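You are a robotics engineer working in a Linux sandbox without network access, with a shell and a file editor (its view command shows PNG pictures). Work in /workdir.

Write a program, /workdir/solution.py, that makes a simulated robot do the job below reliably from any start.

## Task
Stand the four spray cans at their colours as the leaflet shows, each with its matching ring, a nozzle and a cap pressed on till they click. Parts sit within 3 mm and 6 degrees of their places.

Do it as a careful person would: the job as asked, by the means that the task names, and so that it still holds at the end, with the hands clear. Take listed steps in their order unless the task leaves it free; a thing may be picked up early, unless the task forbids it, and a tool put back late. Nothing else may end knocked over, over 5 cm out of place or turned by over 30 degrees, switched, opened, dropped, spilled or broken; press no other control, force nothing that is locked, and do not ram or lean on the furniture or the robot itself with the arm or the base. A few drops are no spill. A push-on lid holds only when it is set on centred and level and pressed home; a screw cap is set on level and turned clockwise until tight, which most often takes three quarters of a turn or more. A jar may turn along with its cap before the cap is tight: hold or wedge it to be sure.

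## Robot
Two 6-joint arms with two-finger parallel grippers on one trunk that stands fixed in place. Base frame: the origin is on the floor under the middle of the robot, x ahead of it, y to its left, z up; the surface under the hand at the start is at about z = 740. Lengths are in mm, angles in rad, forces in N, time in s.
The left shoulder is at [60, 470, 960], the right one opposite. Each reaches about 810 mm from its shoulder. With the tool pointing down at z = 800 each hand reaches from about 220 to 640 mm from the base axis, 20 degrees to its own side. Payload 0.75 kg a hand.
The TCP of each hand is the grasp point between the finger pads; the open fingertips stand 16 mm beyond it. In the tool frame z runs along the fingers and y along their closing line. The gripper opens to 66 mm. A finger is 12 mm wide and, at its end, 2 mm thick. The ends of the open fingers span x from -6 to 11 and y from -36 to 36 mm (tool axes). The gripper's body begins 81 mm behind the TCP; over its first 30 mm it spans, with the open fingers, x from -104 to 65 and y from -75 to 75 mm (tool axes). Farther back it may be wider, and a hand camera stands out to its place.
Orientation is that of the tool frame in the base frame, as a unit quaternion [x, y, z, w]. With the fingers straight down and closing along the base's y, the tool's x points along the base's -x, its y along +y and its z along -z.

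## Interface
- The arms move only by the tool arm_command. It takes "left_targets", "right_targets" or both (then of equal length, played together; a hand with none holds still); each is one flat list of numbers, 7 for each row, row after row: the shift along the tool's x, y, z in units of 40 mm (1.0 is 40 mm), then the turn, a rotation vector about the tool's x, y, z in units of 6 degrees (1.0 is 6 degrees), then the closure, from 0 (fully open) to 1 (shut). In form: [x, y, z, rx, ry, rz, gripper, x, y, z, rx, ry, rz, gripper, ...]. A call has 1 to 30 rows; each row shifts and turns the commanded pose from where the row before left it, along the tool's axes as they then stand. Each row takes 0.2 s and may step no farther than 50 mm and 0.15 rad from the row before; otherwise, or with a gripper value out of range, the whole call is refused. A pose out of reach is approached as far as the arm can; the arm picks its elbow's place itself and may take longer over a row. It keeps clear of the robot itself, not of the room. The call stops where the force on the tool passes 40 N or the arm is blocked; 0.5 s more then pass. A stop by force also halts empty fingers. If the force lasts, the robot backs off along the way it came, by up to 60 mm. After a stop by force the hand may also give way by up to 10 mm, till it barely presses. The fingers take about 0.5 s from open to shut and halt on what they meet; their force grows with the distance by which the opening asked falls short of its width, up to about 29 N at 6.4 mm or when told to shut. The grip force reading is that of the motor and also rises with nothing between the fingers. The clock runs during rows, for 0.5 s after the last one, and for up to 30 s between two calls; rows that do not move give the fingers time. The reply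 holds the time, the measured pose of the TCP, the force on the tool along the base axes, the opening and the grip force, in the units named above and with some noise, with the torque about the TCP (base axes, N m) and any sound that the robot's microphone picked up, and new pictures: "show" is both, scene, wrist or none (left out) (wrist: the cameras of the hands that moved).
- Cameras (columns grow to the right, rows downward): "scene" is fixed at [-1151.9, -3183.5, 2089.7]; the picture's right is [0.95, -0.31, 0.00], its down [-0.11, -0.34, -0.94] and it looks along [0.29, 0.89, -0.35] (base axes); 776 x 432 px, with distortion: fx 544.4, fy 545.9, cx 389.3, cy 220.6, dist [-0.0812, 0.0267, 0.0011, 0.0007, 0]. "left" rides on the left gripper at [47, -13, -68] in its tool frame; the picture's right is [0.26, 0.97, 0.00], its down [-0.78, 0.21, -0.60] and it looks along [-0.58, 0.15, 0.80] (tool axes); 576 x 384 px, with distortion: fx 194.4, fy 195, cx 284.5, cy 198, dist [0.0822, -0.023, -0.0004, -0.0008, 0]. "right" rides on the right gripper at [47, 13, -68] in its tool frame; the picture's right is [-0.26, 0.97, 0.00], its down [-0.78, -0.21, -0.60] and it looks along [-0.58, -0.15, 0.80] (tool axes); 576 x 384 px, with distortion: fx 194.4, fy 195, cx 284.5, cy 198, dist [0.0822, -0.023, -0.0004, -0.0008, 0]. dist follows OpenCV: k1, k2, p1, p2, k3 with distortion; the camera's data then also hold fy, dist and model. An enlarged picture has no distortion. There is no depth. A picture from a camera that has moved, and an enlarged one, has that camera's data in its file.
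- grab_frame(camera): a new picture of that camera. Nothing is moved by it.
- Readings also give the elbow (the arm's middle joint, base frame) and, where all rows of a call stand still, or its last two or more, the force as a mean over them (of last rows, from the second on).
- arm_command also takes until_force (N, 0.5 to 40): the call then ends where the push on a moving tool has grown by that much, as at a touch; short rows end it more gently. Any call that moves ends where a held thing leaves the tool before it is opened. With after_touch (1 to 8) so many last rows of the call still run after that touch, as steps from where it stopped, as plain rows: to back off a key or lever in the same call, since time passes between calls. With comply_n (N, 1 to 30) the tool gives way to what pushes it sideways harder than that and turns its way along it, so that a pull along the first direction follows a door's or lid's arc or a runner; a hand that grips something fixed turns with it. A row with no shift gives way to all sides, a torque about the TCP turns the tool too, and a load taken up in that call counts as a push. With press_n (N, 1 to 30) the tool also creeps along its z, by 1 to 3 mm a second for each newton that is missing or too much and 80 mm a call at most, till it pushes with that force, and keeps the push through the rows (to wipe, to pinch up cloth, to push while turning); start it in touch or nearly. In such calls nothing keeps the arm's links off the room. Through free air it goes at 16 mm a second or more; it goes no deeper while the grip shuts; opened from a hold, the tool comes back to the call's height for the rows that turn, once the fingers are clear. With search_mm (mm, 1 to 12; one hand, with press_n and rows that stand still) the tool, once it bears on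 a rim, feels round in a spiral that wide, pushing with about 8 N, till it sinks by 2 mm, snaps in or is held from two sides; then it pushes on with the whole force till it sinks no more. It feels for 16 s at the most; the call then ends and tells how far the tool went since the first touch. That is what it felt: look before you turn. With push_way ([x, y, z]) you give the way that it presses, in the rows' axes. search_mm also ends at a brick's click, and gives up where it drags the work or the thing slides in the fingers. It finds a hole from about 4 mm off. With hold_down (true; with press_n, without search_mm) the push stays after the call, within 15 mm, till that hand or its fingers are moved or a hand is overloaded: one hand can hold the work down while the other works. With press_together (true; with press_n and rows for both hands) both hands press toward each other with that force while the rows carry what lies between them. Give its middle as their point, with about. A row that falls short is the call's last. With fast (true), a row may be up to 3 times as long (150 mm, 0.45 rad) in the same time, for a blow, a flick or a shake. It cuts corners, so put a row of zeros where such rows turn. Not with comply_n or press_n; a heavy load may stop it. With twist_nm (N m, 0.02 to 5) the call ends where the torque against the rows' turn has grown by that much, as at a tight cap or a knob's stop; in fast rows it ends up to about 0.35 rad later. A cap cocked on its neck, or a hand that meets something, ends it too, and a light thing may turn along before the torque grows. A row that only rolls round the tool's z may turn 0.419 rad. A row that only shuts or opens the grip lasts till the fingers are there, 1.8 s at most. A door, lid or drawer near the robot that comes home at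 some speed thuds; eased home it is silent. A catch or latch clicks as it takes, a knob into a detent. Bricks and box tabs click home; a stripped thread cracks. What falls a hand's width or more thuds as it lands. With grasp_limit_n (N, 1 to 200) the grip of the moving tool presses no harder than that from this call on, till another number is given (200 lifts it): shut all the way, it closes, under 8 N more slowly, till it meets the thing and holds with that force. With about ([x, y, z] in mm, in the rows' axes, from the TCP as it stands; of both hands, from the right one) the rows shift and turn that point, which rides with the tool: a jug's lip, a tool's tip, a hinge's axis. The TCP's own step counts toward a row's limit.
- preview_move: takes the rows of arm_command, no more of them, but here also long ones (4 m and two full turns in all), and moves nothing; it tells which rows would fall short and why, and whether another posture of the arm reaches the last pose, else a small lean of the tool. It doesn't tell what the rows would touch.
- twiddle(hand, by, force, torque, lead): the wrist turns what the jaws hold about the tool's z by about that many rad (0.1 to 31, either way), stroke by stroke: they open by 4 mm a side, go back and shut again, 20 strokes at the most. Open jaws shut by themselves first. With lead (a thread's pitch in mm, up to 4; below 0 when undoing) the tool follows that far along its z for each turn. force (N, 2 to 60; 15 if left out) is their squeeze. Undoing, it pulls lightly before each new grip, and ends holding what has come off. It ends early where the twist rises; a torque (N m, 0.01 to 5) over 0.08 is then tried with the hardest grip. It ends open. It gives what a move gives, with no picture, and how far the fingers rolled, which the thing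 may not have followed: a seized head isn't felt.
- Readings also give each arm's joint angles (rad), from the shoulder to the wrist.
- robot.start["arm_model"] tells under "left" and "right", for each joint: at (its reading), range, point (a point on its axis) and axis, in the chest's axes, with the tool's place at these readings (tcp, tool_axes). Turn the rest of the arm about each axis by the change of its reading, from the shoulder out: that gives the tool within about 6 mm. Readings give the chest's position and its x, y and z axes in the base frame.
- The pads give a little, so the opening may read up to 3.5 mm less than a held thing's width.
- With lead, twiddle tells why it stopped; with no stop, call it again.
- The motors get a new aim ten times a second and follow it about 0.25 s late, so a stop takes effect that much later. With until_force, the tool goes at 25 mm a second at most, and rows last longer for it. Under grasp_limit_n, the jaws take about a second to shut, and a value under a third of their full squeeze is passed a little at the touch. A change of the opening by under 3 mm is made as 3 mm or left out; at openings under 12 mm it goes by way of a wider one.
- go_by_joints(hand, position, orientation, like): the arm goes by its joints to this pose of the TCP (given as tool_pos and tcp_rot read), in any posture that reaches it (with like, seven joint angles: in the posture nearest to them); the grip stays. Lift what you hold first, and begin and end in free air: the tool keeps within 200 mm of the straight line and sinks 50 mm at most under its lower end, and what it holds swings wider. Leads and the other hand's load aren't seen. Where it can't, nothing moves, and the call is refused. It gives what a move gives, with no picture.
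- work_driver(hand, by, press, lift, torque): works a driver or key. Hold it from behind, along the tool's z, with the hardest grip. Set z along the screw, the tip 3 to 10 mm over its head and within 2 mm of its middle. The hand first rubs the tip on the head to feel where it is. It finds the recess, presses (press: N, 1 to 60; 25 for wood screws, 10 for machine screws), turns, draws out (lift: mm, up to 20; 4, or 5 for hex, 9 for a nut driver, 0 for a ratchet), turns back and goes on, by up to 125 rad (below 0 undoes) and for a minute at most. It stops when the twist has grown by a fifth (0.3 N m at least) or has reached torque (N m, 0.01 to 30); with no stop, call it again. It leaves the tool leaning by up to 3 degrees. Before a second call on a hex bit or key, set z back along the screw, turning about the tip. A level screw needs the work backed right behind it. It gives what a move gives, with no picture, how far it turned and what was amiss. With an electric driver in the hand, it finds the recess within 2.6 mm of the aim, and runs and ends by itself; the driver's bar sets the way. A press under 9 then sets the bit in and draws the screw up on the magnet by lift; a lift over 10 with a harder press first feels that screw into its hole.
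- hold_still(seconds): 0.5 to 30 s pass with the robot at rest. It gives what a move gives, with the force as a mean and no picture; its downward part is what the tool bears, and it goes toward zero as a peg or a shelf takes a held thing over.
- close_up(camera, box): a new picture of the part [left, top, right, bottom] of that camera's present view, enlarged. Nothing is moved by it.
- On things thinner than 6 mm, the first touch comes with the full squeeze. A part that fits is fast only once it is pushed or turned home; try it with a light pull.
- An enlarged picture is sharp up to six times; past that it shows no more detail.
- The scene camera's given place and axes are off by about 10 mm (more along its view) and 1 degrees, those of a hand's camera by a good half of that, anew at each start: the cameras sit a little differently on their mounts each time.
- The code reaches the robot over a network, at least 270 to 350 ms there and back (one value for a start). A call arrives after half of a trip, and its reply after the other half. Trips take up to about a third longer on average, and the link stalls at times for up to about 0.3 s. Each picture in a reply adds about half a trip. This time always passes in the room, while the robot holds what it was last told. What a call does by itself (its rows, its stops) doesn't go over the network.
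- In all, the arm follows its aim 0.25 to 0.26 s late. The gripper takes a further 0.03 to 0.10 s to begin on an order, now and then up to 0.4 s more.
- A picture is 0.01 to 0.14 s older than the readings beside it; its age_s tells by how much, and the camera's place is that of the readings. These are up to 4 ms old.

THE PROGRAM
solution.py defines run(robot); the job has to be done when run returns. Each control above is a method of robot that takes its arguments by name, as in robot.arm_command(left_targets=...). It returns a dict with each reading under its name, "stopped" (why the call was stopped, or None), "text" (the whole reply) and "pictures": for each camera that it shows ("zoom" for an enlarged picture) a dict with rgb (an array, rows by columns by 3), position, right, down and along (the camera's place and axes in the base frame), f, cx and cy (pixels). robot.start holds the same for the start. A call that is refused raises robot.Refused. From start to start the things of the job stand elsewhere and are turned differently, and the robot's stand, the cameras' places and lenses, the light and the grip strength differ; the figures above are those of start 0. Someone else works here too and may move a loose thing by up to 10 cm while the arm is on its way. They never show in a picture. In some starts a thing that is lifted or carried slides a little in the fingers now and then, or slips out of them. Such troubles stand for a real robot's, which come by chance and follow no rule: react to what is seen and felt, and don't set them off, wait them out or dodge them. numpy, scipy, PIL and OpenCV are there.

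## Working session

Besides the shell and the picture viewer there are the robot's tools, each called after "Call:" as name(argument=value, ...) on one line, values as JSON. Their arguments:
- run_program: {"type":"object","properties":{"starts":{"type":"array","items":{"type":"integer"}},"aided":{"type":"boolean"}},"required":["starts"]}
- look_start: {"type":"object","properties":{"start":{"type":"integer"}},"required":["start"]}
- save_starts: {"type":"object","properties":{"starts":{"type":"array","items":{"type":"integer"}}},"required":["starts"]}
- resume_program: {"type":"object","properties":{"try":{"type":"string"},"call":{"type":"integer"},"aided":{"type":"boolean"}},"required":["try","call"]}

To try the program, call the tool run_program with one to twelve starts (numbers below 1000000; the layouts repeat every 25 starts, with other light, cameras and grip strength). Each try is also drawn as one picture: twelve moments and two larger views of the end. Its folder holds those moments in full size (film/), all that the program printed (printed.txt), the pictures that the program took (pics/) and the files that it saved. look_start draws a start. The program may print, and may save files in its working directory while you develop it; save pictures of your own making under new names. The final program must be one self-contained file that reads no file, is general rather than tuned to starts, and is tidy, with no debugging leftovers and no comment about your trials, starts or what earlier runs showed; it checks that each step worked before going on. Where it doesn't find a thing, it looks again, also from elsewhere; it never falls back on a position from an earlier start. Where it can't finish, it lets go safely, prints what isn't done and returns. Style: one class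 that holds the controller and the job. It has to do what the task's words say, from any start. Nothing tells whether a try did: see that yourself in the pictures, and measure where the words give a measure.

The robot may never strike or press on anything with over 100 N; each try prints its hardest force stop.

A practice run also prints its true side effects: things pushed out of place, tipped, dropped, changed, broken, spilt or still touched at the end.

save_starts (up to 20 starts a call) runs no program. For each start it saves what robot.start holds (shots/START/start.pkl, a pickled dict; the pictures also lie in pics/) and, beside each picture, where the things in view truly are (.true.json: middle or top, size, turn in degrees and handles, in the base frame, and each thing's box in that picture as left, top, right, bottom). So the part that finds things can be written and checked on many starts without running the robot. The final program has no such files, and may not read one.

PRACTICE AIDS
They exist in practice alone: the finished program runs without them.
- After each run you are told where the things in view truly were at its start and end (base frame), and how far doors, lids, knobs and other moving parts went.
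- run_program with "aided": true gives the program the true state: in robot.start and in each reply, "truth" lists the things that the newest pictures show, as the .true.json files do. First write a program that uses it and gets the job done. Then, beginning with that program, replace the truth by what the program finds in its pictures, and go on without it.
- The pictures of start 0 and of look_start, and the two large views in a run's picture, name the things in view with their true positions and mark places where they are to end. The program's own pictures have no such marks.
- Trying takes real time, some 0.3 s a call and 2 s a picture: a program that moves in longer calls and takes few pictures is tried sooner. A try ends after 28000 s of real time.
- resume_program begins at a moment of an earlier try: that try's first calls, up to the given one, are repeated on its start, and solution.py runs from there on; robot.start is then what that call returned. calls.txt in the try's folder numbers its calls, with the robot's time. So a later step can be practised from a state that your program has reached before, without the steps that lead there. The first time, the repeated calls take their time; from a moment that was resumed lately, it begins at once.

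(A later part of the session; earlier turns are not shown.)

```bash
cd /workdir && cat solution.py | sed -n 420,800p
```

```text
        return not reply["stopped"]

    def halted(self, hand):
        """A stop changes the commanded pose: set it anew to where the arm rests. Always False."""
        self.aim[hand] = self.motor_pose(hand, self.joints(hand))
        with suppress(self.robot.Refused):
            self.go_by_joints(hand, self.joints(hand))
        return False

    def swing(self, hand, q):
        """Go to the true joint angles q with all joints turning evenly; False if it was stopped."""
        start = self.joints(hand)
        steps = np.abs(q - start).max() / 0.08
        if self.held[hand]:
            steps = max(steps, np.linalg.norm(self.forward(hand, q)[0] - self.forward(hand, start)[0]) / CARRY_PACE)
        elif start[4] * q[4] > 0:
            with suppress(self.robot.Refused):
                return self.go_by_joints(hand, q) or self.halted(hand)
        return self.follow(hand, np.linspace(start, q, int(steps) + 2)[1:])

    def follow(self, hand, path):
        """Run through true joint angles, a row for each, leading each joint by its friction."""
        aims, last = [], self.joints(hand)
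        for q in path:
            speed = (q - last) / (0.2 * (1 + 3 * (len(path) == 1)))
            aims.append(q + np.clip(speed * (CREEP_TIME - 0.2), -FRICTION, FRICTION))
            last = q
        aims += [aims[-1]] * 3 + [last]
        return self.send(hand, [self.motor_pose(hand, q) for q in aims])

    def line(self, hand, position, axes, pace=10.0):
        """Go to a pose along a straight line."""
        here, facing = self.pose(hand)
        spin = turn_between(facing, axes)
        count = int(max(np.linalg.norm(position - here), 200 * np.linalg.norm(spin)) / pace) + 1
        path = [self.joints(hand)]
        for t in np.arange(1, count + 1) / count:
            path.append(self.inverse(hand, here + t * (position - here), turn(t * spin) @ facing, path[-1]))
        return self.follow(hand, path[1:])

    def settle(self, hand, position, axes, across=1.0, up=1.5, tries=8):
        """Go to a pose and correct till the readings are that near to it; False if it stays well off."""
        trim = np.zeros(3)
        for _ in range(tries):
            if not self.line(hand, position + trim, axes):
                return False
            miss = position - self.pose(hand)[0]
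            if np.hypot(*miss[:2]) < across and abs(miss[2]) < up:
                break
            trim = np.clip(trim + 0.3 * miss, -4, 4)
        return np.linalg.norm(miss) < across + up + 2

    def grip(self, hand, closure, rows=4):
        self.closure[hand] = closure
        return self.send(hand, [self.aim[hand]] * rows)

    # ------------------------------------------------------------------ pictures

    def make_view(self, hand, picture):
        """An undistorted picture together with the joint readings at which it was taken."""
        axes = Rotation.from_matrix(np.c_[picture["right"], picture["down"], picture["along"]]).as_matrix()
        if hand not in self.mount:
            position, tool = self.read_pose(hand)
            self.mount[hand] = tool.T @ (picture["position"] - position), tool.T @ axes
        tool = axes @ self.mount[hand][1].T
        read = self.read_joints(hand), picture["position"] - tool @ self.mount[hand][0], tool
        rgb, f, centre = np.asarray(picture["rgb"]), picture["f"], (picture["cx"], picture["cy"])
        seen = np.ones(rgb.shape[:2], np.uint8)
        if "dist" in picture:
            lens = np.array([[f, 0, centre[0]], [0, picture["fy"], centre[1]], [0, 0, 1]])
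            ideal = np.array([[f, 0, centre[0]], [0, f, centre[1]], [0, 0, 1]])
            maps = cv2.initUndistortRectifyMap(lens, np.array(picture["dist"], float), None, ideal,
                                               rgb.shape[1::-1], cv2.CV_32FC1)
            rgb, seen = cv2.remap(rgb, *maps, cv2.INTER_CUBIC), cv2.remap(seen, *maps, cv2.INTER_NEAREST)
        view = SimpleNamespace(hand=hand, read=read, rgb=rgb, f=f, centre=np.array(centre),
                               inside=cv2.erode(seen, np.ones((7, 7), np.uint8), borderValue=0),
                               width=self.width(hand) + 3 * bool(self.held[hand]))
        self.place_view(view)
        return view

    def camera_pose(self, view, errors):
        position, tool = self.corrected(view.hand, *view.read, errors[:6])
        offset, axes = self.mount[view.hand]
        return position + tool @ (offset + errors[6:9]), tool @ turn(errors[9:]) @ axes

    def place_view(self, view):
        """Work out the view's true pose and which of its pixels the fingers leave free."""
        errors = self.errors[view.hand]
        view.origin, view.axes = self.camera_pose(view, errors)
        view.tcp, view.tool = self.corrected(view.hand, *view.read, errors[:6])
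        view.free = view.inside.copy()
        for side in (1, -1):
            finger = (FINGER + [0, view.width / 2, 0]) * [1, side, 1]
            outline = self.project(view, view.tcp + finger @ view.tool.T)
            cv2.fillConvexPoly(view.free, cv2.convexHull(outline.astype(np.int32)), 0)
        view.free = cv2.erode(view.free, np.ones((5, 5), np.uint8))

    @staticmethod
    def project(view, points):
        local = (points - view.origin) @ view.axes
        return view.centre + view.f * local[..., :2] / np.maximum(local[..., 2:], 2.0)

    def look(self, hand):
        return self.make_view(hand, self.call("grab_frame", camera=hand)["pictures"][hand])

    def look_closely(self, hand, points):
        """An enlarged picture that just holds the given points."""
        lens = self.robot.start["pictures"][hand]
        size = np.array(lens["rgb"].shape[1::-1])
        here = SimpleNamespace(hand=hand, read=(self.read_joints(hand), *self.read_pose(hand)))
        origin, axes = self.camera_pose(here, self.errors[hand])
        local = (np.asarray(points) - origin) @ axes
        ray = local[:, :2] / np.maximum(local[:, 2:], 2.0)
        spread = np.minimum((ray ** 2).sum(1, keepdims=True), 2.5)
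        pixels = ray * (1 + lens["dist"][0] * spread + lens["dist"][1] * spread ** 2) * lens["f"]
        pixels = np.clip(pixels + [lens["cx"], lens["cy"]], 0, size)
        half = size / 2 * np.clip((np.ptp(pixels, axis=0) / size).max(), 1 / 6, 1.0)
        middle = np.clip((pixels.min(0) + pixels.max(0)) / 2, half, size - half)
        box = np.r_[middle - half, middle + half].round().astype(int).tolist()
        return self.make_view(hand, self.call("close_up", camera=hand, box=box)["pictures"]["zoom"])

    # ------------------------------------------------------------------ calibration

    @staticmethod
    def match_views(views):
        """Pairs of rays that show the same feature, with the numbers of their two views."""
        sift = cv2.SIFT_create(1500, contrastThreshold=0.02, enable_precise_upscale=True)
        found = []
        for view in views:
            keys, looks = sift.detectAndCompute(cv2.cvtColor(view.rgb, cv2.COLOR_RGB2GRAY), view.free)
            rays = (np.array([key.pt for key in keys]) - view.centre) / view.f
            found.append((np.c_[rays, np.ones(len(rays))], np.sqrt(looks / looks.sum(1, keepdims=True))))
        pairs = []
        for i, (rays_i, looks_i) in enumerate(found):
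            for j, (rays_j, looks_j) in enumerate(found[:i]):
                alike = looks_i @ looks_j.T
                rows, best = np.arange(len(alike)), alike.argmax(1)
                top = alike[rows, best]
                good = (alike.max(0)[best] <= top) & (np.linalg.norm(rays_i - rays_j[best], axis=1) > 0.02)
                alike[rows, best] = 0
                good &= 1 - top < 0.5 * (1 - alike.max(1))
                pairs.append(np.c_[np.tile([i, j], (good.sum(), 1)), rays_i[good], rays_j[best[good]]])
        pairs = np.vstack(pairs)
        return pairs[:, 0].astype(int), pairs[:, 1].astype(int), pairs[:, 2:5], pairs[:, 5:]

    def calibrate(self, views):
        """Fit joint offsets and camera mounts so that matching rays meet."""
        first, second, rays_a, rays_b = self.match_views(views)

        def misses(x):
            errors = dict(zip(HANDS, x.reshape(2, 12) * CALIBRATION_SPREAD))
            origin, axes = map(np.array, zip(*[self.camera_pose(v, errors[v.hand]) for v in views]))
            a = np.einsum("nij,nj->ni", axes[first], rays_a)
            b = np.einsum("nij,nj->ni", axes[second], rays_b)
            base = origin[first] - origin[second]
            plane_a, plane_b = np.cross(base, a), np.cross(base, b)
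            slope = np.c_[np.einsum("nji,nj->ni", axes[second], plane_a)[:, :2],
                          np.einsum("nji,nj->ni", axes[first], plane_b)[:, :2]]
            return views[0].f * (plane_a * b).sum(1) / np.linalg.norm(slope, axis=1)

        x = np.zeros(24)
        for scale in (24, 16, 8, 4, 2, 1, 0.5, 0.5, 0.5, 0.4, 0.4, 0.4):
            miss = misses(x)
            slopes = np.array([(misses(x + 1e-3 * step) - miss) * 1e3 for step in np.eye(24)])
            weight = 1 / (1 + (miss / scale) ** 2) ** 2 / max(scale, 0.8) ** 2
            x -= np.linalg.solve(slopes * weight @ slopes.T + np.eye(24), slopes @ (weight * miss) + x)
        self.errors = dict(zip(HANDS, x.reshape(2, 12) * CALIBRATION_SPREAD))
        for view in views:
            self.place_view(view)

    # ------------------------------------------------------------------ fitting shapes to pictures

    @staticmethod
    def behind_fingers(view, points):
        hidden = np.zeros(len(points), bool)
        for side in (1, -1):
            local = ((np.vstack([view.origin, points]) - view.tcp) @ view.tool) * [1, side, 1] - [0, view.width / 2, 0]
            outside = local @ FINGER_FACES[:, :3].T + FINGER_FACES[:, 3] - 0.3
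            slope = outside[1:] - outside[0]
            crossing = -outside[0] / np.where(slope == 0, 1e-9, slope)
            hidden |= np.where(slope < 0, crossing, 0).max(1) < np.where(slope < 0, 1, crossing).min(1)
        return hidden

    def visible_edges(self, things, view, others):
        """Edge points of the things that the view can show, with their doubled angles in the picture."""
        points, tangents = map(np.vstack, zip(*[outline(thing, view.origin) for thing in things]))
        pixels = self.project(view, points)
        shown = (sample(view.inside, pixels) > 0) & ((points - view.origin) @ view.axes[:, 2] > 20)
        shown &= ~self.behind_fingers(view, points)
        for other in others:
            if shown.any():
                shown[shown] = ~hidden_by(other, points[shown], view.origin)
        dx, dy = unit(self.project(view, points + 0.1 * tangents) - pixels)[shown].T
        return points[shown], np.c_[dy * dy - dx * dx, -2 * dx * dy].astype(np.float32)

    def fit(self, things, views, ways, others=(), tries=2500, pivot=None, grain=1.0):
        """Move the things as one body, within the given ways, till their edges match the views best.

        The search begins on pictures blurred by the grain (mm). Returns how well the edges then match: near 0 by
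        chance, 0.3 and more where the things are there."""
        random = np.random.default_rng(0)
        pivot = np.mean([middle(thing) for thing in things], axis=0) if pivot is None else pivot
        poses = [(thing.base - pivot, thing.axes) for thing in things]
        for view in views:
            if not hasattr(view, "edges"):
                view.edges = edge_field(view.rgb) * view.inside[..., None]
        guesses = random.uniform(-1, 1, (tries, len(ways)))
        guesses[0] = 0
        shift, spin, match = np.zeros(3), np.eye(3), np.zeros(1)
        for blur in BLURS[BLURS.index(grain):]:
            layers = []
            for view in views:
                points, angles = self.visible_edges(things, view, others)
                if len(points) >= 8:
                    size = blur * view.f / np.linalg.norm(pivot - view.origin)
                    field = cv2.GaussianBlur(view.edges, (0, 0), size) if size > 0.4 else view.edges
                    layers.append((view, (points - pivot - shift) @ spin, angles, field))
            if not layers:
                return 0.0
            for _ in range(3):
                moves = guesses @ ways
                spins, match = turn(moves[:, 3:]), 0
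                for view, points, angles, field in layers:
                    local = points.astype(np.float32) @ (spins.transpose(0, 2, 1) @ view.axes).astype(np.float32)
                    local += ((pivot + moves[:, :3] - view.origin) @ view.axes)[:, None]
                    pixels = local[..., :2] * (view.f / np.maximum(local[..., 2:], 2)) + view.centre.astype(np.float32)
                    match = match + sample(field, pixels).reshape(len(moves), -1) @ angles.ravel()
                match = match / sum(len(layer[1]) for layer in layers)
                order = np.argsort(-match + 0.03 * match.max() * (guesses ** 2).sum(1))
                shift, spin, match = moves[order[0], :3], spins[order[0]], match[order]
                best = guesses[order[:24]]
                a, b, c = best[random.integers(0, len(best), (3, 160))]
                jitter = random.normal(size=a.shape) * random.uniform(size=(len(a), 1)) * (0.02 + 0.15 * min(blur, 1))
                guesses = np.vstack([best, np.clip(a + (b - c) * random.uniform(size=(len(a), 1)) + jitter, -1.3, 1.3)])
            for thing, (offset, axes) in zip(things, poses):
                thing.base, thing.axes = pivot + shift + spin @ offset, spin @ axes
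        return float(match[0])

    # ------------------------------------------------------------------ finding things

    def top_view(self, views):
        """The colours of the table from above, just over the board, as most views see them."""
        points = np.dstack([MAP, np.full(MAP.shape[:2], MAP_HEIGHT)])
        layers = []
        for view in views:
            pixels = self.project(view, points)
            usable = (sample(view.free, pixels) > 0) & (np.linalg.norm(points - view.origin, axis=2) < 520)
            layers.append(np.where(usable[..., None], sample(view.rgb, pixels), np.uint16(256)))
        layers = np.sort(layers, axis=0)
        count = (layers[..., :1] < 256).sum(0)
        rgb = (np.take_along_axis(layers, np.maximum(count - 1, 0)[None] // 2, 0)
               + np.take_along_axis(layers, np.minimum(count // 2, len(views) - 1)[None], 0))[0] / 2
        seen = count[..., 0] >= 2
        rgb[~seen] = 0
        if self.wood is None:
            central = rgb[seen & (np.abs(MAP - [440, 0]) < [120, 300]).all(2)]
            self.wood = np.median(central[central[:, 0] > np.median(central[:, 0])], axis=0)
        return {name: mask * seen for name, mask in tints(rgb, self.wood).items()}

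    def nearest_views(self, views, point, count=7):
        showing = [v for v in views if sample(v.free, self.project(v, point[None]))[0]]
        return sorted(showing, key=lambda v: np.linalg.norm(v.origin - point))[:count]

    def level_at(self, point):
        """The height of the table, the board or the stand's plate at a place."""
        under = [slab for slab in (self.slabs[name] for name in ("table", "board", "plate"))
                 if slab_distance(slab, np.r_[point[:2], slab.centre[2]]) <= 0]
        return max(slab.centre[2] + slab.half[2] for slab in under)

    def stand_guesses(self, masks):
        """Where the sockets may be, each time with the way to their tags: where they were, or beside the tags."""
        guesses = [({c: socket.base for c, socket in self.sockets.items()}, self.to_tags)] if self.sockets else []
        patches = [[(np.abs(extents(b) - TAG_SIZE).sum(), b.mean(0)) for b in blobs(masks[colour]) if len(b) > 100]
                   for colour in COLOURS]
        if not all(patches):
            return guesses

        def misfit(row):
            shapes, places = zip(*row)
            return sum(shapes) + np.abs(extents(np.array(places)) - [0, np.sqrt(15) * SOCKET_PITCH]).sum() / 2

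        tags = {colour: np.r_[place, self.table + PLATE_TOP]
                for colour, (_, place) in zip(COLOURS, min(product(*patches), key=misfit))}
        centre = np.mean(list(tags.values()), axis=0)
        along = np.linalg.svd(list(tags.values()) - centre)[2][0]
        order = sorted(COLOURS, key=lambda colour: tags[colour] @ along)
        for to_tags in (np.cross(UP, along), np.cross(along, UP)):
            first = centre - TAG_TO_SOCKET * to_tags - 1.5 * SOCKET_PITCH * along
            guesses.append(({colour: first + i * SOCKET_PITCH * along for i, colour in enumerate(order)}, to_tags))
        return guesses

    def find_stand(self, masks, views):
        """Fit the row of sockets with what stands in them, and forget cans that no longer do; False if not seen."""
        options = []
        for bases, to_tags in self.stand_guesses(masks):
            sockets = [make_thing("socket", base, colour=colour) for colour, base in bases.items()]
            body = sockets + [make_thing(thing.kind, socket.base + HANDLING[thing.kind].seat * UP)
                              for socket in sockets for thing in self.stack(socket.colour)]
            showing = self.nearest_views(views, np.mean(list(bases.values()), axis=0), 10)
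            options.append((self.fit(body, showing, freedoms(np.diag([7, 7, 7]), [UP * 0.04]), body), sockets, to_tags))
        match, sockets, to_tags = max(options, key=lambda option: option[0], default=(0, None, None))
        if match < 0.2:
            return False
        self.sockets = {socket.colour: socket for socket in sockets}
        for socket in sockets:
            socket.axes, stack, can = np.eye(3), self.stack(socket.colour), make_thing("can", socket.base)
            for thing in stack:
                thing.base = socket.base + HANDLING[thing.kind].seat * UP
            showing = self.nearest_views(views, middle(can))
            if stack and self.fit([can], showing, freedoms(np.diag([2, 2, 2])), stack[1:] + sockets) < 0.18:
                self.things = self.others(*stack)
        across = unit(np.cross(UP, sockets[-1].base - sockets[0].base))
        self.to_tags = across * np.sign(across @ to_tags)
        centre = np.mean([socket.base for socket in sockets], axis=0) + 12 * self.to_tags - 10 * UP
        self.slabs["plate"] = make_slab(centre, rot_z(np.arctan2(across[1], across[0])), [96, 330, 20])
        return True

    def find_furniture(self, masks):
        """Find the board under the stand, and with it the table and the room that the leaflet takes up."""
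        self.table = self.sockets[COLOURS[0]].base[2] - PLATE_TOP
        plate, options = self.slabs["plate"], []
        near = np.linalg.norm(MAP - plate.centre[:2], axis=2) < BOARD_SIZE[0] / 2
        around = np.dstack([*np.mgrid[-130:131, -220:221] * CELL, np.zeros((261, 441))])
        for angle in np.radians(range(-15, 16)):
            board = make_slab([0, 0, 0], plate.axes @ rot_z(angle), [*BOARD_SIZE, 100])
            outside = slab_distance(board, around)
            rim = -np.sign(outside) * (np.abs(outside) < 10)
            match = near * cv2.filter2D(masks["wood"].astype(np.float32), -1, rim, borderType=cv2.BORDER_CONSTANT)
            options.append((match.max(), MAP[np.unravel_index(match.argmax(), match.shape)], board.axes))
        _, centre, axes = max(options, key=lambda option: option[0])
        self.slabs["board"] = make_slab([*centre, self.table], axes, [*BOARD_SIZE, 2 * BOARD_THICKNESS])
        self.slabs["table"] = make_slab([500, 0, self.table - 100], np.eye(3), [2000, 2000, 200])
        self.slabs["robot"] = make_slab([ROBOT_FRONT - 200, 0, ROBOT_TOP - 200], np.eye(3), [400, 2000, 400])
        foot = np.r_[centre + [BOARD_SIZE[0] / 2 + LEAFLET_GAP, 0], self.table]
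        slope = rot_y(LEAFLET_LEAN)
        self.slabs["leaflet"] = make_slab(foot + slope @ (LEAFLET_ROOM * [0.5, 0, 0.5]), slope, LEAFLET_ROOM)

    def endwise_fits(self, thing, views, ways, handicap, others=(), grain=1.0):
        """Fits of a thing as it is thought to be and, less a handicap, of a small part turned end over end."""
        poses = [make_thing(thing.kind, thing.base, thing.axes)] + [upended(thing)] * (thing.kind in SMALL_PARTS)
        return [(self.fit([seen], views, ways, others, grain=grain) - handicap * i, seen)
                for i, seen in enumerate(poses)]

    def leaning_fits(self, thing, views, spread):
        """Fits of a part that may lean on an edge, each with its match less a handicap."""
        options = []
        for tilt in ((0.2, 0, 0), (-0.2, 0, 0), (0, 0.2, 0), (0, -0.2, 0)):
            axes = turn(tilt) @ thing.axes
            seen = make_thing(thing.kind, middle(thing) - axes[:, 2] * HEIGHT[thing.kind] / 2, axes)
            ways = freedoms(np.diag([spread, spread, 7]), np.diag([0.25, 0.25, 0])[:2])
            options.append((self.fit([seen], views, ways, tries=4000) - 0.08, seen))
        return options

    def tipped_fits(self, kind, place, views, spread, tilt, sway, lift):
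        """Fits of a part tipped by about so many radians, toward all sides, each with its match less a handicap."""
        can = kind == "can"
        back = CAN_BAND_HEIGHT if can else HEIGHT[kind] / 2
        pivot = np.r_[place, self.level_at(place) + RADIUS[kind] * np.sin(tilt) + back * np.cos(tilt) + 0.6 * lift]
        options = []
        for heading in np.radians(np.arange(0, 360, 30)):
            axes = rot_z(heading) @ rot_y(tilt)
            thing = make_thing(kind, pivot - back * axes[:, 2], axes)
            ways = freedoms(np.diag([spread, spread, 4 + lift]), [UP * 0.3, sway * axes[:, 1]])
            match = self.fit([thing], views, ways, tries=3000 + 200 * lift, pivot=pivot, grain=GRAIN[kind])
            options.append((match - 0.03, thing))
        return options

    def recognise(self, kind, base, views, spread, others):
        """The best fit of a part of that kind near a place, standing or tipped, clear of the others; and its match."""
        def best(options):
            apart = [(match, thing) for match, thing in options
                     if all(thing_distance(other, middle(thing)) > 4 for other in others)]
            return max(apart, key=lambda option: option[0], default=(0.0, None))

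        thing, can = make_thing(kind, base), kind == "can"
        options = self.endwise_fits(thing, views, freedoms(np.diag([spread, spread, 8])), 0.1, grain=GRAIN[kind])
        if not can:
            options += self.leaning_fits(thing, views, spread)
        for pose in TIPPED[kind]:
            if best(options)[0] < (0.3 if can else 0.6):
                options += self.tipped_fits(kind, base[:2], views, spread, *pose)
```

```bash
cd /workdir && cat solution.py | sed -n 800,1130p
```

```text
                options += self.tipped_fits(kind, base[:2], views, spread, *pose)
        return best(options)

    def coloured(self, ring, views, colour):
        """How much of a ring's slope has the colour in the views; a bare can's shoulder has much the same edges."""
        points = ring.base + np.array([rot_z(angle) for angle in np.radians(HEADINGS)]) @ [22.0, 0.0, 10.0]
        seen = np.array([sample(view.rgb, self.project(view, points)) for view in views])
        return tints(seen, self.wood)[colour].mean()

    def candidates(self, kind, colour, count, masks, views):
        """Fits of a kind of part where the map suggests one, on the board, the table or the stand, and on the cans."""
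        mask = masks[colour or {"nozzle": "white", "cap": "dark"}[kind]].copy()
        cells = np.dstack([MAP, np.full(MAP.shape[:2], self.table + 12)])
        for thing in self.things:
            mask[thing_distance(thing, cells) < 3] = 0
        patch, surround = {"can": ((0, 18), (45, 55)), "ring": ((18, 25), (0, 12)), "nozzle": ((0, 6), (14, 20)),
                           "cap": ((0, 16), (32, 40))}[kind]
        board, plate = slab_distance(self.slabs["board"], cells) < 32, slab_distance(self.slabs["plate"], cells) < 3
        x, y = np.moveaxis(MAP - self.slabs["board"].centre[:2], -1, 0)
        table = ~board & ((x < 0) | (np.abs(y) > LEAFLET_ROOM[1] / 2 + 30))
        for place in (spots(mask * ~plate, board, patch, surround, count + 2)
                      + spots(mask, table, patch, surround, 3) + spots(mask * plate, board, patch, surround, 3)):
            showing = self.nearest_views(views, np.r_[place, MAP_HEIGHT])
            if showing:
                eye = np.mean([view.origin for view in showing], axis=0)
                place = place + (eye[:2] - place) * OVER_MAP[kind] / (eye[2] - MAP_HEIGHT)
                spread = 24 if kind == "can" else 4 + RADIUS[kind] / 2
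                yield self.recognise(kind, np.r_[place, self.level_at(place)], showing, spread, self.things)
        for stack in map(self.stack, [colour] if colour else COLOURS):
            if 0 < len(stack) == list(HANDLING).index(kind):
                thing = make_thing(kind, stack[0].base + (HANDLING[kind].seat + HANDLING[kind].click / 2) * UP)
                showing = self.nearest_views(views, thing.base)
                if not colour or self.coloured(thing, showing, colour) > 0.3:
                    yield self.fit([thing], showing, freedoms(np.diag([2, 2, 3])), stack), thing

    def find_outlet(self, nozzle, views):
        """Turn a nozzle's axes to its outlet as the views show it.

        If they hardly do, it is as it was when the nozzle last stood there, or else on the robot's side."""
        before = [t.axes[:, 0] for t in self.forgotten if t.kind == "nozzle"
                  and np.linalg.norm(t.base - nozzle.base) < 8 and t.axes[:, 2] @ nozzle.axes[:, 2] > 0.98]
        x, y, _ = (before[0] if before else [-1, 0, 0]) @ nozzle.axes
        nozzle.axes = nozzle.axes @ rot_z(np.arctan2(y, x))
        self.read_outlet(nozzle, self.nearest_views(views, nozzle.base, 12), 0.07 if before else 0.025, 12)

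    def find_parts(self, kind, colour, count, masks, views, doubt):
        """Add so many loose parts of a kind to the known things: those that match best, if well enough."""
        options = []
        for match, thing in self.candidates(kind, colour, count, masks, views):
            if match > CONVINCING[kind] - doubt and all(thing_distance(t, middle(thing)) > 4 for _, t in options):
                options.append((match, thing))
            if sum(match > CONVINCING[kind] + 0.12 for match, _ in options) == count:
                break
        for _, thing in sorted(options, key=lambda option: -option[0])[:count]:
            thing.colour = colour
            if kind == "nozzle":
                self.find_outlet(thing, views)
            self.things.append(thing)

    def missing(self):
        """Kind, colour and number of the parts whose places are not known."""
        wanted = [(kind, colour, 1) for kind in ("ring", "can") for colour in COLOURS]
        wanted += [("nozzle", None, 4), ("cap", None, 4)]
        counts = [(kind, colour, n - sum(t.kind == kind and t.colour == colour for t in self.things))
                  for kind, colour, n in wanted]
        return [entry for entry in counts if entry[2] > 0]

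    def find_missing(self, views, doubt=0.0):
        """Find the stand and then the parts whose places are not known."""
        masks = self.top_view(views)
        if self.find_stand(masks, views) and "board" not in self.slabs:
            self.find_furniture(masks)
        for kind, colour, count in self.missing() if self.sockets else ():
            self.find_parts(kind, colour, count, masks, views, doubt)

    # ------------------------------------------------------------------ planning

    def hand_points(self, hand, width):
        """Points on the hand in the tool frame, fingers first, and how many belong to the fingers."""
        fingers = [[x, side * (width / 2 + y), 16 - 64 * t] for t in np.linspace(0, 1, 6) for side in (1, -1)
                   for x in np.linspace(-27 * t, 11 + 14 * t, 2 + int(2.5 * t)) for y in (0, 2.5 + 23 * t)]
        camera = -13 * SIDE[hand]
        blocks = [((40, 68), (camera - 15, camera + 15), (-60, -95)), ((-30, 30), (-75, 75), (-75, -111)),
                  ((-104, -30), (-30, 30), (-85, -145)), ((-35, 60), (-40, 40), (-111, -200))]
        body = []
        for block in blocks:
            lines = [np.linspace(a, b, int(abs(b - a) / 20) + 2) for a, b in block]
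            grid = np.stack(np.meshgrid(*lines), -1).reshape(-1, 3)
            body.append(grid[sum(np.isin(grid[:, i], block[i]) for i in range(3)) > 0])
        return np.vstack([fingers] + body), len(fingers)

    def gaps(self, points, skip=()):
        """The distance of each point from the things, and from the flat furniture."""
        centre = points.reshape(-1, 3).mean(0)
        spread = np.linalg.norm(points - centre, axis=-1).max() + 100
        near = [t for t in self.things + list(self.sockets.values())
                if all(t is not s for s in skip) and np.linalg.norm(middle(t) - centre) < spread]
        to_things = np.min([thing_distance(t, points) for t in near] + [np.full(points.shape[:-1], 99.0)], axis=0)
        return to_things, np.min([slab_distance(slab, points) for slab in self.slabs.values()], axis=0)

    @staticmethod
    def opening(kind):
        return min(66.0, 2 * RADIUS[kind] + 17)

    @staticmethod
    def grasps(kind, unusual):
        """The usual ways to hold a kind of part, or all ways, each with what speaks against it."""
        holds, leans = (HANDLING[kind].holds, LEANS + FLAT_LEANS) if unusual else (HANDLING[kind].holds[:1], LEANS)
        return [SimpleNamespace(pad=np.array(pad), height=height, lean=lean, cost=2 * (i > 0) + min(lean / 40, 2) ** 2)
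                for i, (pad, height) in enumerate(holds) for lean in leans]

    @staticmethod
    def grasp_pose(thing, grasp, heading):
        axes = thing.axes @ tool_axes(heading, grasp.lean)
        return thing.base + grasp.height * thing.axes[:, 2] - axes @ grasp.pad, axes

    def pose_cost(self, hand, thing, position, axes, skip, slack=0.0):
        """How awkward a pose of the hand round the thing is; infinite where it is off limits by more than the slack."""
        raised = position + HANDLING[thing.kind].rise * UP
        reach = max(self.reach(hand, position, axes), self.reach(hand, raised, axes))
        if not 230 < reach < 588 + slack or axes[2, 2] > -0.15 or abs(axes[2, 1]) > 0.6:
            return np.inf
        high = self.inverse(hand, raised, axes)
        low = self.inverse(hand, position, axes, high)
        bend, strain = min(abs(low[4]), high[4] * np.sign(low[4])), max(self.strain(low), self.strain(high))
        if bend < 0.25 - slack / 60 or abs(low[3] - high[3]) > 0.5 + slack / 60 or strain > 100:
            return np.inf
        points, fingers = self.hand_shapes[hand, thing.kind]
        points = position + points @ axes.T
        to_things, to_slabs = self.gaps(points, skip)
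        to_slabs[:fingers] += 10
        gap = min(to_things.min(), to_slabs.min() - 6, thing_distance(thing, points[fingers:]).min())
        if gap < 2.5 - slack:
            return np.inf
        tried = sum(np.exp(np.trace(axes @ failed.T) - 3) ** 4 for place, failed in self.failed_grasps
                    if np.linalg.norm(place - position) < 20)
        return (strain + 12 * tried + 2 * abs(axes[2, 1]) + (max(reach - 530, 0) / 25) ** 2
                + (max(18 - gap, 0) / 6) ** 2 + (max(0.5 - bend, 0) / 0.2) ** 2)

    def grasp_costs(self, thing, grasps, skip):
        """The cost of holding the thing where it is, by hand, grasp and heading."""
        return np.array([[[self.pose_cost(hand, thing, *self.grasp_pose(thing, grasp, heading), skip) + grasp.cost / 2
                           for heading in HEADINGS] for grasp in grasps] for hand in HANDS])

    def stops(self, thing, axes, counts):
        """Roomy places on the board for the part with those axes: so many for both hands, the left and the right."""
        board, radius = self.slabs["board"], RADIUS[thing.kind]
        spine = np.outer(np.linspace(-0.5, 0.5, 5), axes[:, 2] * [1, 1, 0]) * HEIGHT[thing.kind]
        places = []
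        for x in range(260, 540, 20):
            for y in range(-380, 381, 20):
                feet = spine + [x, y, self.table + BOARD_THICKNESS]
                room = min(self.gaps(feet + 5 * UP, [thing])[0].min(), slab_distance(self.slabs["plate"], feet).min())
                on_board = (np.abs((feet - board.centre) @ board.axes) < board.half - radius - 8)[:, :2].all()
                if on_board and room > radius + 12:
                    places.append((feet[0], (max(radius + 45 - room, 0) / 12) ** 2))
        chosen = []
        for hands, count in zip((HANDS, HANDS[:1], HANDS[1:]), counts):
            far = [max(np.linalg.norm(point - self.shoulder[hand]) for hand in hands) for point, _ in places]
            costs = [cramped + abs(distance - 450) / 50 for (_, cramped), distance in zip(places, far)]
            ranked = [places[i][0] for i in np.argsort(costs) if far[i] < ARM_SPAN]
            for _ in range(count):
                chosen += [point for point in ranked if all(np.linalg.norm(point - other) > 35 for other in chosen)][:1]
        return [make_thing(thing.kind, point + UP * radius * (1 - axes[2, 2]), axes) for point in chosen]

    def plan(self, thing, goal, unusual):
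        """The first of the moves that take a part to its goal most easily, by way of up to three stops.

        Costs are kept for each turn of the part about its own axis: a nozzle has to arrive with none, and with
        its outlet clear of the fingers."""
        def moves(source, target):
            return source[..., None] + target[..., TURNED]

        grasps = self.grasps(thing.kind, unusual)
        picks = self.grasp_costs(thing, grasps, [thing])
        places, costs = [goal], [self.grasp_costs(goal, grasps, [thing])]
        to_go = [np.zeros(len(HEADINGS))]
        if thing.kind == "nozzle":
            to_go[0][1:] = np.inf
            facing = costs[0] + FACING_COST
            costs[0] = facing if facing.min() < 10 else np.minimum(facing, costs[0] + AVERTED_COST)
        if (moves(picks, costs[0]) + to_go[0]).min() > 8 and np.isfinite(picks).any():
            places += self.stops(thing, np.eye(3), (7, 1, 1))
            for heading in np.radians(range(0, 360, 45)) if unusual else ():
                places += self.stops(thing, rot_z(heading) @ rot_y(np.pi / 2), (1, 1, 1))
            costs += [self.grasp_costs(stop, grasps, [thing]) for stop in places[1:]]
            to_go += [np.full(len(HEADINGS), np.inf) for _ in places[1:]]
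            steps = [[moves(source, target).min((0, 1, 2)) for target in costs] for source in costs[1:]]
            for _ in range(3):
                to_go[1:] = 3 + (np.array(steps)[:, :, None] + np.array(to_go)[:, TURNED]).min((1, 3))
        totals = np.array([moves(picks, target) + rest for target, rest in zip(costs, to_go)])
        place, hand, grasp, pick, spin = np.unravel_index(totals.argmin(), totals.shape)
        end = make_thing(thing.kind, places[place].base, places[place].axes @ rot_z(np.radians(HEADINGS[spin])))
        return SimpleNamespace(cost=totals.min(), thing=thing, goal=end, last=place == 0, hand=HANDS[hand],
                               grasp=grasps[grasp], heading=HEADINGS[pick])

    def choose_move(self, things, goal):
        """The first good move that takes one of the things toward the goal, or else the best; None if there is none."""
        moves = []
        for unusual in (False, True):
            for thing in things:
                moves.append(self.plan(thing, goal, unusual))
                if moves[-1].cost < 22:
                    return moves[-1]
        return min((move for move in moves if np.isfinite(move.cost)), key=lambda move: move.cost, default=None)

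    def within_reach(self, hand, position, axes):
        """The position, drawn in toward the shoulder if the arm would be all but straight there."""
        inward = unit((self.shoulder[hand] - position + axes[:, 2] * WRIST_TO_TCP) * [1, 1, 0])
        return position + inward * max(self.reach(hand, position, axes) - 580, 0)

    def way_clear(self, hand, start, end):
        """Whether the hand and what it holds keep off everything while the joints turn evenly from start to end."""
        points, held = self.hand_points(hand, max(self.width(hand), 66 * (1 - self.closure[hand])))[0], self.held[hand]
        if held:
            points = np.vstack([points, held.grip[0] + hull_points(held.kind) @ held.grip[1].T])
        poses = [self.forward(hand, q) for q in np.linspace(start, end, int(np.abs(end - start).max() / 0.05) + 2)]
        swept = np.array([position + points @ axes.T for position, axes in poses])
        loose_cans = not all(self.stack(colour) for colour in COLOURS)
        far = np.linalg.norm((poses[0][0] - poses[-1][0])[:2]) > 40
        if loose_cans and far and not held and swept[..., 2].min() < self.table + HEIGHT["can"] + 24:
            return False
        return min(gap.min() for gap in self.gaps(swept, [held])) > 18

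    def near_limit(self):
        """The least x at which a part is carried, so that it stays over the board."""
        return self.slabs["board"].centre[0] - BOARD_SIZE[0] / 2 + 45

    def ways(self, hand, start, end):
        """Series of postures from start to end: the direct one, then for a loaded hand some by way of a third."""
        yield [start, end]
        if self.held[hand] and self.way_clear(hand, start, start) and self.way_clear(hand, end, end):
            half = (start + end) / 2
            centre = (self.forward(hand, start)[0] + self.forward(hand, end)[0]) / 2
            axes = self.forward(hand, half)[1]
            for shift in DETOURS:
                position = centre + np.r_[shift, 0]
                via = self.inverse(hand, position, axes, half)
                reachable = 230 < self.reach(hand, position, axes) < 580 and self.strain(via) < 100
                if (reachable and position[0] > self.near_limit() and np.abs(via - half).max() < 0.6
                        and self.way_clear(hand, via, via)):
                    yield [start, via, end]

    def travel(self, hand, position, axes, descend=True):
        """Go to a pose: straight up till a way is clear, across and straight down; False if that fails."""
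        ends = [self.pose(hand), (position, axes)]
        up, down = [self.joints(hand)], [self.inverse(hand, position, axes)]
        clear = None
        for height in np.arange(min(ends[0][0][2], position[2]), 1080, 12):
            for column, (end, facing) in zip((up, down), ends):
                if height > end[2] + 3:
                    above = self.within_reach(hand, np.r_[end[:2], height], facing)
                    column.append(self.inverse(hand, above, facing, column[-1]))
            clear = next((way for way in self.ways(hand, up[-1], down[-1])
                          if not self.slabs or all(self.way_clear(hand, *leg) for leg in zip(way, way[1:]))), None)
            if clear:
                break
        legs = [(self.follow, up[1:])] + [(self.swing, q) for q in (clear or [up[-1], down[-1]])[1:]]
        legs += [(self.follow, down[-2::-1])] * descend
        return all(go(hand, way) for go, way in legs if len(way))

    def go(self, hand, position, axes):
        """Take the empty hand to a pose, setting out anew from wherever it halts."""
        return any(self.travel(hand, position, axes) for _ in range(3))

    # ------------------------------------------------------------------ measuring from close by

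    def others(self, *things):
        return [t for t in self.things if all(t is not thing for thing in things)]

    @staticmethod
    def frame_points(thing):
        """Points that a close picture of the thing has to hold: all of it, or the top of a standing can."""
        points = hull_points(thing.kind)
        if thing.kind == "can" and thing.axes[2, 2] > 0.8:
            points = points[points[:, 2] > 90]
        points = thing.base + points @ thing.axes.T
        return np.vstack([points + 7 * step for step in np.vstack([np.eye(3), -np.eye(3)])])

    def read_outlet(self, nozzle, views, redness, width):
        """Turn the nozzle's axes so that x goes through its outlet; False unless that shows so red and so wide."""
        turned = nozzle.axes @ np.array([rot_z(angle) for angle in np.radians(range(360))])
        points, red, count = nozzle.base + turned @ OUTLET, 0.0, 0
        for view in views:
            r, g, b = (sample(view.rgb, self.project(view, points)) * (WOOD / self.wood)).T
            shown = ((unit(view.origin - points) * turned[:, :, 0]).sum(1) > 0.1) & ~self.behind_fingers(view, points)
            red, count = red + shown * np.maximum((r + b) / 2 - g, 0) / np.maximum(r, 60), count + shown
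        red = red / (count + 0.5)
        contrast = np.minimum(red - 0.4 * red.max(), 0.4 * red.max()) * (count > 0)
        covered = sum(np.roll(contrast, step) for step in range(-OUTLET_HALF_WIDTH, OUTLET_HALF_WIDTH + 1))
        if red.max() < redness or (contrast > 0).sum() < width:
            return False
        nozzle.axes = turned[covered.argmax()]
        return True

    def locate(self, hand, thing):
        """Measure a thing at rest in a close picture; False if it is not where it was."""
        view = self.look_closely(hand, self.frame_points(thing))
        others = self.others(thing)
        turns = [] if abs(thing.axes[2, 2]) > 0.9999 else 0.12 * thing.axes.T[:2]
        options = self.endwise_fits(thing, [view], freedoms(np.diag([8, 8, 5]), turns), 0.04, others)
        if thing.kind in SMALL_PARTS and max(match for match, _ in options) < 0.6:
            options.append(self.recognise(thing.kind, middle(thing) - UP * HEIGHT[thing.kind] / 2, [view], 10, others))
        match, seen = max(options, key=lambda option: option[0])
        if match < 0.35:
            return False
        thing.base, thing.axes = seen.base, seen.axes
        if thing.kind == "nozzle" and not self.read_outlet(thing, [view], 0.1, 15):
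            x, y, _ = (view.origin - thing.base) @ thing.axes
            if x > 0.3 * abs(y):
                thing.axes = thing.axes @ rot_z(np.arctan2(-y, -x))
        return True

    def carry_along(self, hand, position, axes):
        """Put the held part where the tool's pose has it."""
        thing = self.held[hand]
        thing.base, thing.axes = position + axes @ thing.grip[0], axes @ thing.grip[1]

    def measure_held(self, hand, view, with_outlet):
        """Measure how the part sits between the fingers, near where it was or else slid farther."""
        thing = self.held[hand]
        self.carry_along(hand, view.tcp, view.tool)
        x, y, z = view.tool.T
        roll, pivot = np.cross(y, thing.axes[:, 2]), view.tcp + view.tool @ thing.pad
        options, length = [], HEIGHT[thing.kind]
        for slide, tilt, handicap in ((2, 0.03, 0), (4, 0.04, 0), (14, 0.35, 0.05), (length / 4, 0.6, 0.07)):
            sway = max(tilt / 6, 0.02 if thing.kind == "can" else 0.09)
            ways = freedoms([slide * x, 3 * y, slide * z], [tilt * y, sway * roll])
            for grain in sorted({0.3, 1.0, GRAIN[thing.kind]}):
                seen = make_thing(thing.kind, thing.base, thing.axes)
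                match = self.fit([seen], [view], ways, (), int(2500 + 30000 * tilt), pivot, grain)
```

```bash
cd /workdir && cat solution.py | sed -n 1130,1470p
```

```text
                match = self.fit([seen], [view], ways, (), int(2500 + 30000 * tilt), pivot, grain)
                options.append((match - handicap, seen))
        match, seen = max(options, key=lambda option: option[0])
        if match < CONVINCING[thing.kind] + 0.08 or with_outlet and not self.read_outlet(seen, [view], 0.12, 27):
            return False
        thing.grip = (seen.base - view.tcp) @ view.tool, view.tool.T @ seen.axes
        self.carry_along(hand, view.tcp, view.tool)
        return True

    # ------------------------------------------------------------------ handling

    def pick(self, move):
        """Look at the part from above, take it and lift it. Tells "held", "turned", "gone" or "missed"."""
        hand, thing, how = move.hand, move.thing, HANDLING[move.thing.kind]
        self.grip(hand, 1 - self.opening(thing.kind) / 66, rows=1)
        position, planned = self.grasp_pose(thing, move.grasp, move.heading)
        if not (self.go(hand, position + how.rise * UP, planned) and self.locate(hand, thing)):
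            return "gone"
        position, axes = self.grasp_pose(thing, move.grasp, move.heading)
        if np.linalg.norm(turn_between(planned, axes)) > 0.3:
            return "turned"
        if np.linalg.norm((position - self.pose(hand)[0])[:2]) > 3:
            self.line(hand, position + 0.8 * how.rise * UP, axes)
        if not (self.line(hand, position + (3 - how.slack) * UP, axes)
                and self.settle(hand, position, axes, 1.5, how.slack)):
            self.line(hand, position + how.rise * UP, axes)
            return "missed"
        self.grip(hand, 1.0, rows=5)
        position, axes = self.pose(hand)
        offset = (thing.base - position) @ axes
        offset[1] -= (middle(thing) - position) @ axes[:, 1]
        thing.grip, thing.pad, thing.taken = (offset, axes.T @ thing.axes), move.grasp.pad, (position, axes)
        self.held[hand] = thing
        if not self.holding(hand):
            self.release(hand)
            return "missed"
        self.line(hand, position + 25 * UP, axes)
        return "held"

    def placing_pose(self, hand, goal):
        """The tool's pose that has the held part at the goal."""
        offset, held_axes = self.held[hand].grip
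        axes = goal.axes @ held_axes.T
        return goal.base - axes @ offset, axes

    def can_place(self, hand, goal, slack):
        return np.isfinite(self.pose_cost(hand, goal, *self.placing_pose(hand, goal), [self.held[hand]], slack))

    def lower(self, hand, position, axes, enough):
        """Lower the hand step by step till it is that little above a pose, or bears; tells how far above it is."""
        above, stalls = self.pose(hand)[0][2] - position[2], 0
        while above > enough and stalls < 2:
            moved_on = self.line(hand, position + max(above - 7, -3.0) * UP, axes)
            before, above = above, self.pose(hand)[0][2] - position[2]
            stalls = 2 if not moved_on else stalls + 1 if before - above < 0.7 else 0
        return above

    def press(self, hand, axes, forces):
        """Push straight down, harder step by step, till there is a click or the hand sinks too far.

        The arm is a spring: it is aimed at where the same force as a weight would take it."""
        clicks, anchor = self.clicks, self.pose(hand)[0]
        aim = anchor.copy()
        for force in forces:
            aim[2] = self.pose(hand)[0][2] - 1
            q = self.inverse(hand, aim, axes, self.joints(hand))
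            moved_on = self.send(hand, [self.motor_pose(hand, q, force)] * 3)
            if self.clicks > clicks or not moved_on or anchor[2] - self.pose(hand)[0][2] > 9:
                break
            aim += np.clip(0.7 * (anchor - self.pose(hand)[0]), -3, 3)

    def release(self, hand):
        """Stop pushing, open the fingers and draw them up and away."""
        self.carry_along(hand, *self.pose(hand))
        thing, self.held[hand] = self.held[hand], None
        self.send(hand, [self.motor_pose(hand, self.joints(hand))] * 2)
        self.grip(hand, 1 - self.opening(thing.kind) / 66, rows=4)
        position, axes = self.pose(hand)
        self.line(hand, position + HANDLING[thing.kind].rise * UP, axes)

    def set_down(self, hand):
        """Go back to where the part was taken, lower whatever is still between the fingers, and let go."""
        if self.width(hand) > 5:
            position, axes = self.held[hand].taken
            self.travel(hand, position + 25 * UP, axes)
        position, axes = self.pose(hand)
        if self.width(hand) > 5:
            self.lower(hand, np.r_[position[:2], self.table + 18], axes, 0.0)
        self.release(hand)

    def stack(self, colour):
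        """The can of a colour and the parts that are on it."""
        return [t for kind in HANDLING for t in self.things if t.kind == kind and t.done == colour]

    def outlet_hidden(self, hand):
        """Whether the hand holds a nozzle with its outlet turned away from the hand's camera."""
        thing = self.held[hand]
        return thing.kind == "nozzle" and (self.mount[hand][0] - thing.grip[0]) @ thing.grip[1][:, 0] < 0

    def show_outlet(self, hand):
        """Hold the nozzle up to the other hand's camera and read there where its outlet points.

        False unless all of the outlet shows. If none of it does, it is taken to be behind a finger."""
        nozzle, other, s = self.held[hand], HANDS[hand == "left"], SIDE[hand]
        place = np.r_[max(SHOWING_PLACE[0], self.near_limit()), SHOWING_PLACE[1:]]
        shown, axes = make_thing("nozzle", place, rot_z(-s * np.pi / 2)), tool_axes(75 * s, 20)
        if not (self.hover(hand, shown, 0) and self.take_aim(hand, shown, [])):
            return False
        self.parked.discard(other)
        self.grip(other, 0.0, rows=1)
        self.go(other, place + SHOWING_DISTANCE * unit(axes @ self.mount[other][0]), axes)
        self.carry_along(hand, *self.pose(hand))
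        seen = make_thing("nozzle", nozzle.base, nozzle.axes)
        view = self.look_closely(other, self.frame_points(seen))
        match = self.fit([seen], [view], freedoms(np.diag([7, 7, 7])), tries=6000)
        read = match > 0.3 and self.read_outlet(seen, [view], 0.12, 27)
        if match > 0.3 and not read and not self.read_outlet(seen, [view], 0.12, 8):
            seen.axes = seen.axes @ rot_z(np.pi / 2)
        nozzle.grip = nozzle.grip[0], self.pose(hand)[1].T @ seen.axes
        self.take_turn(hand)
        return read

    def take_aim(self, hand, goal, stack):
        """Measure the held part and the can under it from the same place; False if either is not seen."""
        thing = self.held[hand]
        self.carry_along(hand, *self.pose(hand))
        view = self.look(hand) if thing.kind == "can" else self.look_closely(hand, self.frame_points(thing))
        if not self.measure_held(hand, view, stack and thing.kind == "nozzle" and not self.outlet_hidden(hand)):
            return False
        if stack:
            view = self.look_closely(hand, np.vstack([self.frame_points(t) for t in stack]))
            seen = [make_thing(t.kind, t.base, t.axes) for t in stack]
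            match = self.fit(seen, [view], freedoms(np.diag([6, 6, 4])), seen + [thing])
            shift = seen[0].base - stack[0].base
            if match < 0.3:
                return False
            for t in stack + [goal]:
                t.base = t.base + shift
        return True

    def hover(self, hand, goal, height, may_turn=True):
        """Bring the held part so high over the goal, turned if the hand needs that; False if it does not get there."""
        for spin in sorted(HEADINGS - 180, key=abs) if may_turn else [0]:
            turned = make_thing(goal.kind, goal.base, goal.axes @ rot_z(np.radians(spin)))
            if self.can_place(hand, turned, 6.0):
                goal.axes = turned.axes
                break
        else:
            return False
        position, axes = self.placing_pose(hand, goal)
        for _ in range(3):
            if not self.holding(hand):
                break
            here, facing = self.pose(hand)
            if np.linalg.norm((position - here)[:2]) < 20 and np.linalg.norm(turn_between(facing, axes)) < 0.4:
                return self.line(hand, position + height * UP, axes)
            self.travel(hand, position + (height + 7) * UP, axes)
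        return False

    def approach(self, hand, goal):
        """Carry the held part low over the board to just before the stand, where the hand has room for that."""
        to_robot = -np.sign(self.to_tags[0]) * self.to_tags
        for distance in PORCHES:
            place = np.r_[(goal.base + distance * to_robot)[:2], self.table + BOARD_THICKNESS + 22]
            porch = make_thing(goal.kind, place, goal.axes)
            if np.linalg.norm((self.pose(hand)[0] - goal.base)[:2]) < distance + 30:
                break
            if self.can_place(hand, porch, 0.0):
                self.travel(hand, *self.placing_pose(hand, porch), descend=False)
                break

    def put(self, hand, goal):
        """Set the held part down at a free place; False, with the hand still shut, if that fails."""
        thing = self.held[hand]
        if not self.hover(hand, goal, 14):
            return False
        self.take_aim(hand, goal, [])
        position, axes = self.placing_pose(hand, goal)
        self.settle(hand, position + 6 * UP, axes, 3.0, 3.0)
        if self.lower(hand, position, axes, -0.5) > 5 or not self.holding(hand):
            return False
        self.release(hand)
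        thing.base, thing.axes = goal.base, goal.axes
        return True

    def insert(self, hand, goal, stack):
        """Put the held can into its socket, or press the held part on a can; True once it is home.

        A part that goes over the can but does not click is left there; otherwise the hand stays shut."""
        thing, clicks = self.held[hand], self.clicks
        how = HANDLING[thing.kind]
        if self.outlet_hidden(hand) and not self.show_outlet(hand):
            return False
        self.approach(hand, goal)
        if not (self.holding(hand) and (stack or self.take_aim(hand, goal, []))):
            return False
        for farther, aside in AIM_OFFSETS:
            over = self.hover(hand, goal, how.overlap + 13, may_turn=thing.kind != "nozzle")
            if not (over and self.take_aim(hand, goal, stack)):
                return False
            position, axes = self.placing_pose(hand, goal)
            away = unit(axes @ (thing.pad - self.mount[hand][0]) * [1, 1, 0])
            position += farther * away + aside * np.cross(UP, away)
            self.settle(hand, position + (how.overlap + 5) * UP, axes, how.aim, 3.0)
            enough = how.click if stack else -0.5
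            down = self.holding(hand) and self.lower(hand, position, axes, enough) < enough + (3 if stack else 8)
            if down and stack and self.clicks == clicks:
                self.press(hand, axes, how.forces)
            if down and (self.clicks > clicks or thing.kind != "nozzle"):
                self.release(hand)
                if stack and self.clicks == clicks:
                    return False
                thing.base, thing.axes = goal.base, goal.axes
                return True
        return False

    # ------------------------------------------------------------------ the job

    def take_turn(self, hand):
        """Have every other hand parked out of the way, facing the work."""
        for other in HANDS:
            if other != hand and other not in self.parked:
                if self.go(other, PARKING * [1, SIDE[other], 1], tool_axes(-80 * SIDE[other], 15)):
                    self.parked.add(other)
        self.parked.discard(hand)

    def survey(self, shift):
        """Pictures of both hands from the viewing stations, moved by a shift where there is room."""
        views = []
        for hand in HANDS:
            self.take_turn(hand)
            self.grip(hand, 0.0, rows=1)
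            s = SIDE[hand]
            for *place, heading, lean, roll in STATIONS:
                axes = tool_axes(s * heading, lean, s * roll)
                position = self.within_reach(hand, np.add(place, shift) * [1, s, 1], axes)
                points = position + self.hand_shapes[hand, "can"][0] @ axes.T
                if self.slabs and min(gap.min() for gap in self.gaps(points)) < 25:
                    continue
                self.travel(hand, position, axes)
                views.append(self.look(hand))
        return views

    def take_stock(self, lost=None):
        """Find the stand and all loose parts anew, looking again from elsewhere while some are missing."""
        self.things, self.forgotten = self.others(lost), self.things
        for attempt, shift in enumerate(SURVEY_SHIFTS):
            views = self.survey(np.multiply(shift, [bool(self.slabs), 1, 1]))
            if not self.sockets:
                self.calibrate(views)
            if attempt == 0:
                self.things = [t for t in self.things if t.done]
            self.find_missing(views, 0.03 * attempt)
            if len(self.missing()) <= self.given_up:
                return
        self.given_up = len(self.missing())

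    def seated(self, hand, thing, under):
        """Whether a picture shows the part at its seat."""
        seen = self.locate(hand, thing)
        return seen and np.linalg.norm(thing.base - under.base - HANDLING[thing.kind].seat * UP) < 7

    def make_move(self, move, colour):
        """Take a part to the move's goal, which is the place of a colour if one is given.

        False if things are no longer known to be where they are thought to be."""
        hand, thing, goal = move.hand, move.thing, move.goal
        stack = self.stack(colour) if colour else []
        self.take_turn(hand)
        if colour and not stack:
            socket = self.sockets[colour]
            if not (self.go(hand, socket.base + 75 * UP, self.grasp_pose(goal, move.grasp, move.heading)[1])
                    and self.locate(hand, socket)):
                return False
            goal.base = socket.base
        outcome = self.pick(move)
        origin = make_thing(thing.kind, thing.base, thing.axes)
        if outcome == "missed":
            self.failed_grasps.append(self.grasp_pose(thing, move.grasp, move.heading))
            return self.locate(hand, thing)
        if outcome != "held":
            return outcome == "turned"
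        arrived = self.insert(hand, goal, stack) if colour else self.put(hand, goal)
        if self.held[hand]:
            if not self.put(hand, origin):
                self.set_down(hand)
            return False
        if arrived and colour and (stack or self.seated(hand, thing, self.sockets[colour])):
            thing.done = colour
            return True
        return arrived and not colour or self.locate(hand, thing)

    def advance(self, kind, colour):
        """Make the next move that brings a part toward its place at a colour; False if there is none."""
        under = self.sockets[colour] if kind == "can" else self.stack(colour)[0]
        facing = rot_z(np.arctan2(self.to_tags[1], self.to_tags[0]))
        goal = make_thing(kind, under.base + HANDLING[kind].seat * UP, facing)
        loose = [t for t in self.things if t.kind == kind and not t.done and t.colour in (colour, None)]
        loose.sort(key=lambda t: (t is not self.last_moved, np.linalg.norm(t.base - goal.base)))
        move = self.choose_move(loose, goal)
        if not move:
            return False
        self.last_moved = move.thing
        if not self.make_move(move, colour if move.last else None):
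            self.take_stock(move.thing)
        return True

    def assemble(self):
        """Work through the leaflet's steps, in each from the middle sockets outward; then again for what is left."""
        order = sorted(COLOURS, key=lambda colour: abs(self.sockets[colour].base[1]))
        for step, kind in 2 * list(enumerate(HANDLING)):
            for again in (False, True):
                waiting = [colour for colour in order if len(self.stack(colour)) == step]
                if waiting and again:
                    self.take_stock()
                for colour in waiting:
                    for _ in range(8):
                        if len(self.stack(colour)) != step or not self.advance(kind, colour):
                            break

    def finish(self):
        """Set down anything still held, take the hands clear and tell what is left undone."""
        with suppress(self.robot.Refused):
            for hand in HANDS:
                if self.held[hand]:
                    self.set_down(hand)
            self.take_turn(None)
        lacking = [f"{kind} at {colour}" for colour in COLOURS for kind in list(HANDLING)[len(self.stack(colour)):]]
        print("Not done: " + ", ".join(lacking) if lacking else "All four cans are complete.")


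def run(robot):
    job = SprayCanJob(robot)
    try:
        job.take_stock()
        if job.sockets:
            job.assemble()
    except robot.Refused as refusal:
        print("The robot refused a command:", refusal)
    finally:
        job.finish()
```

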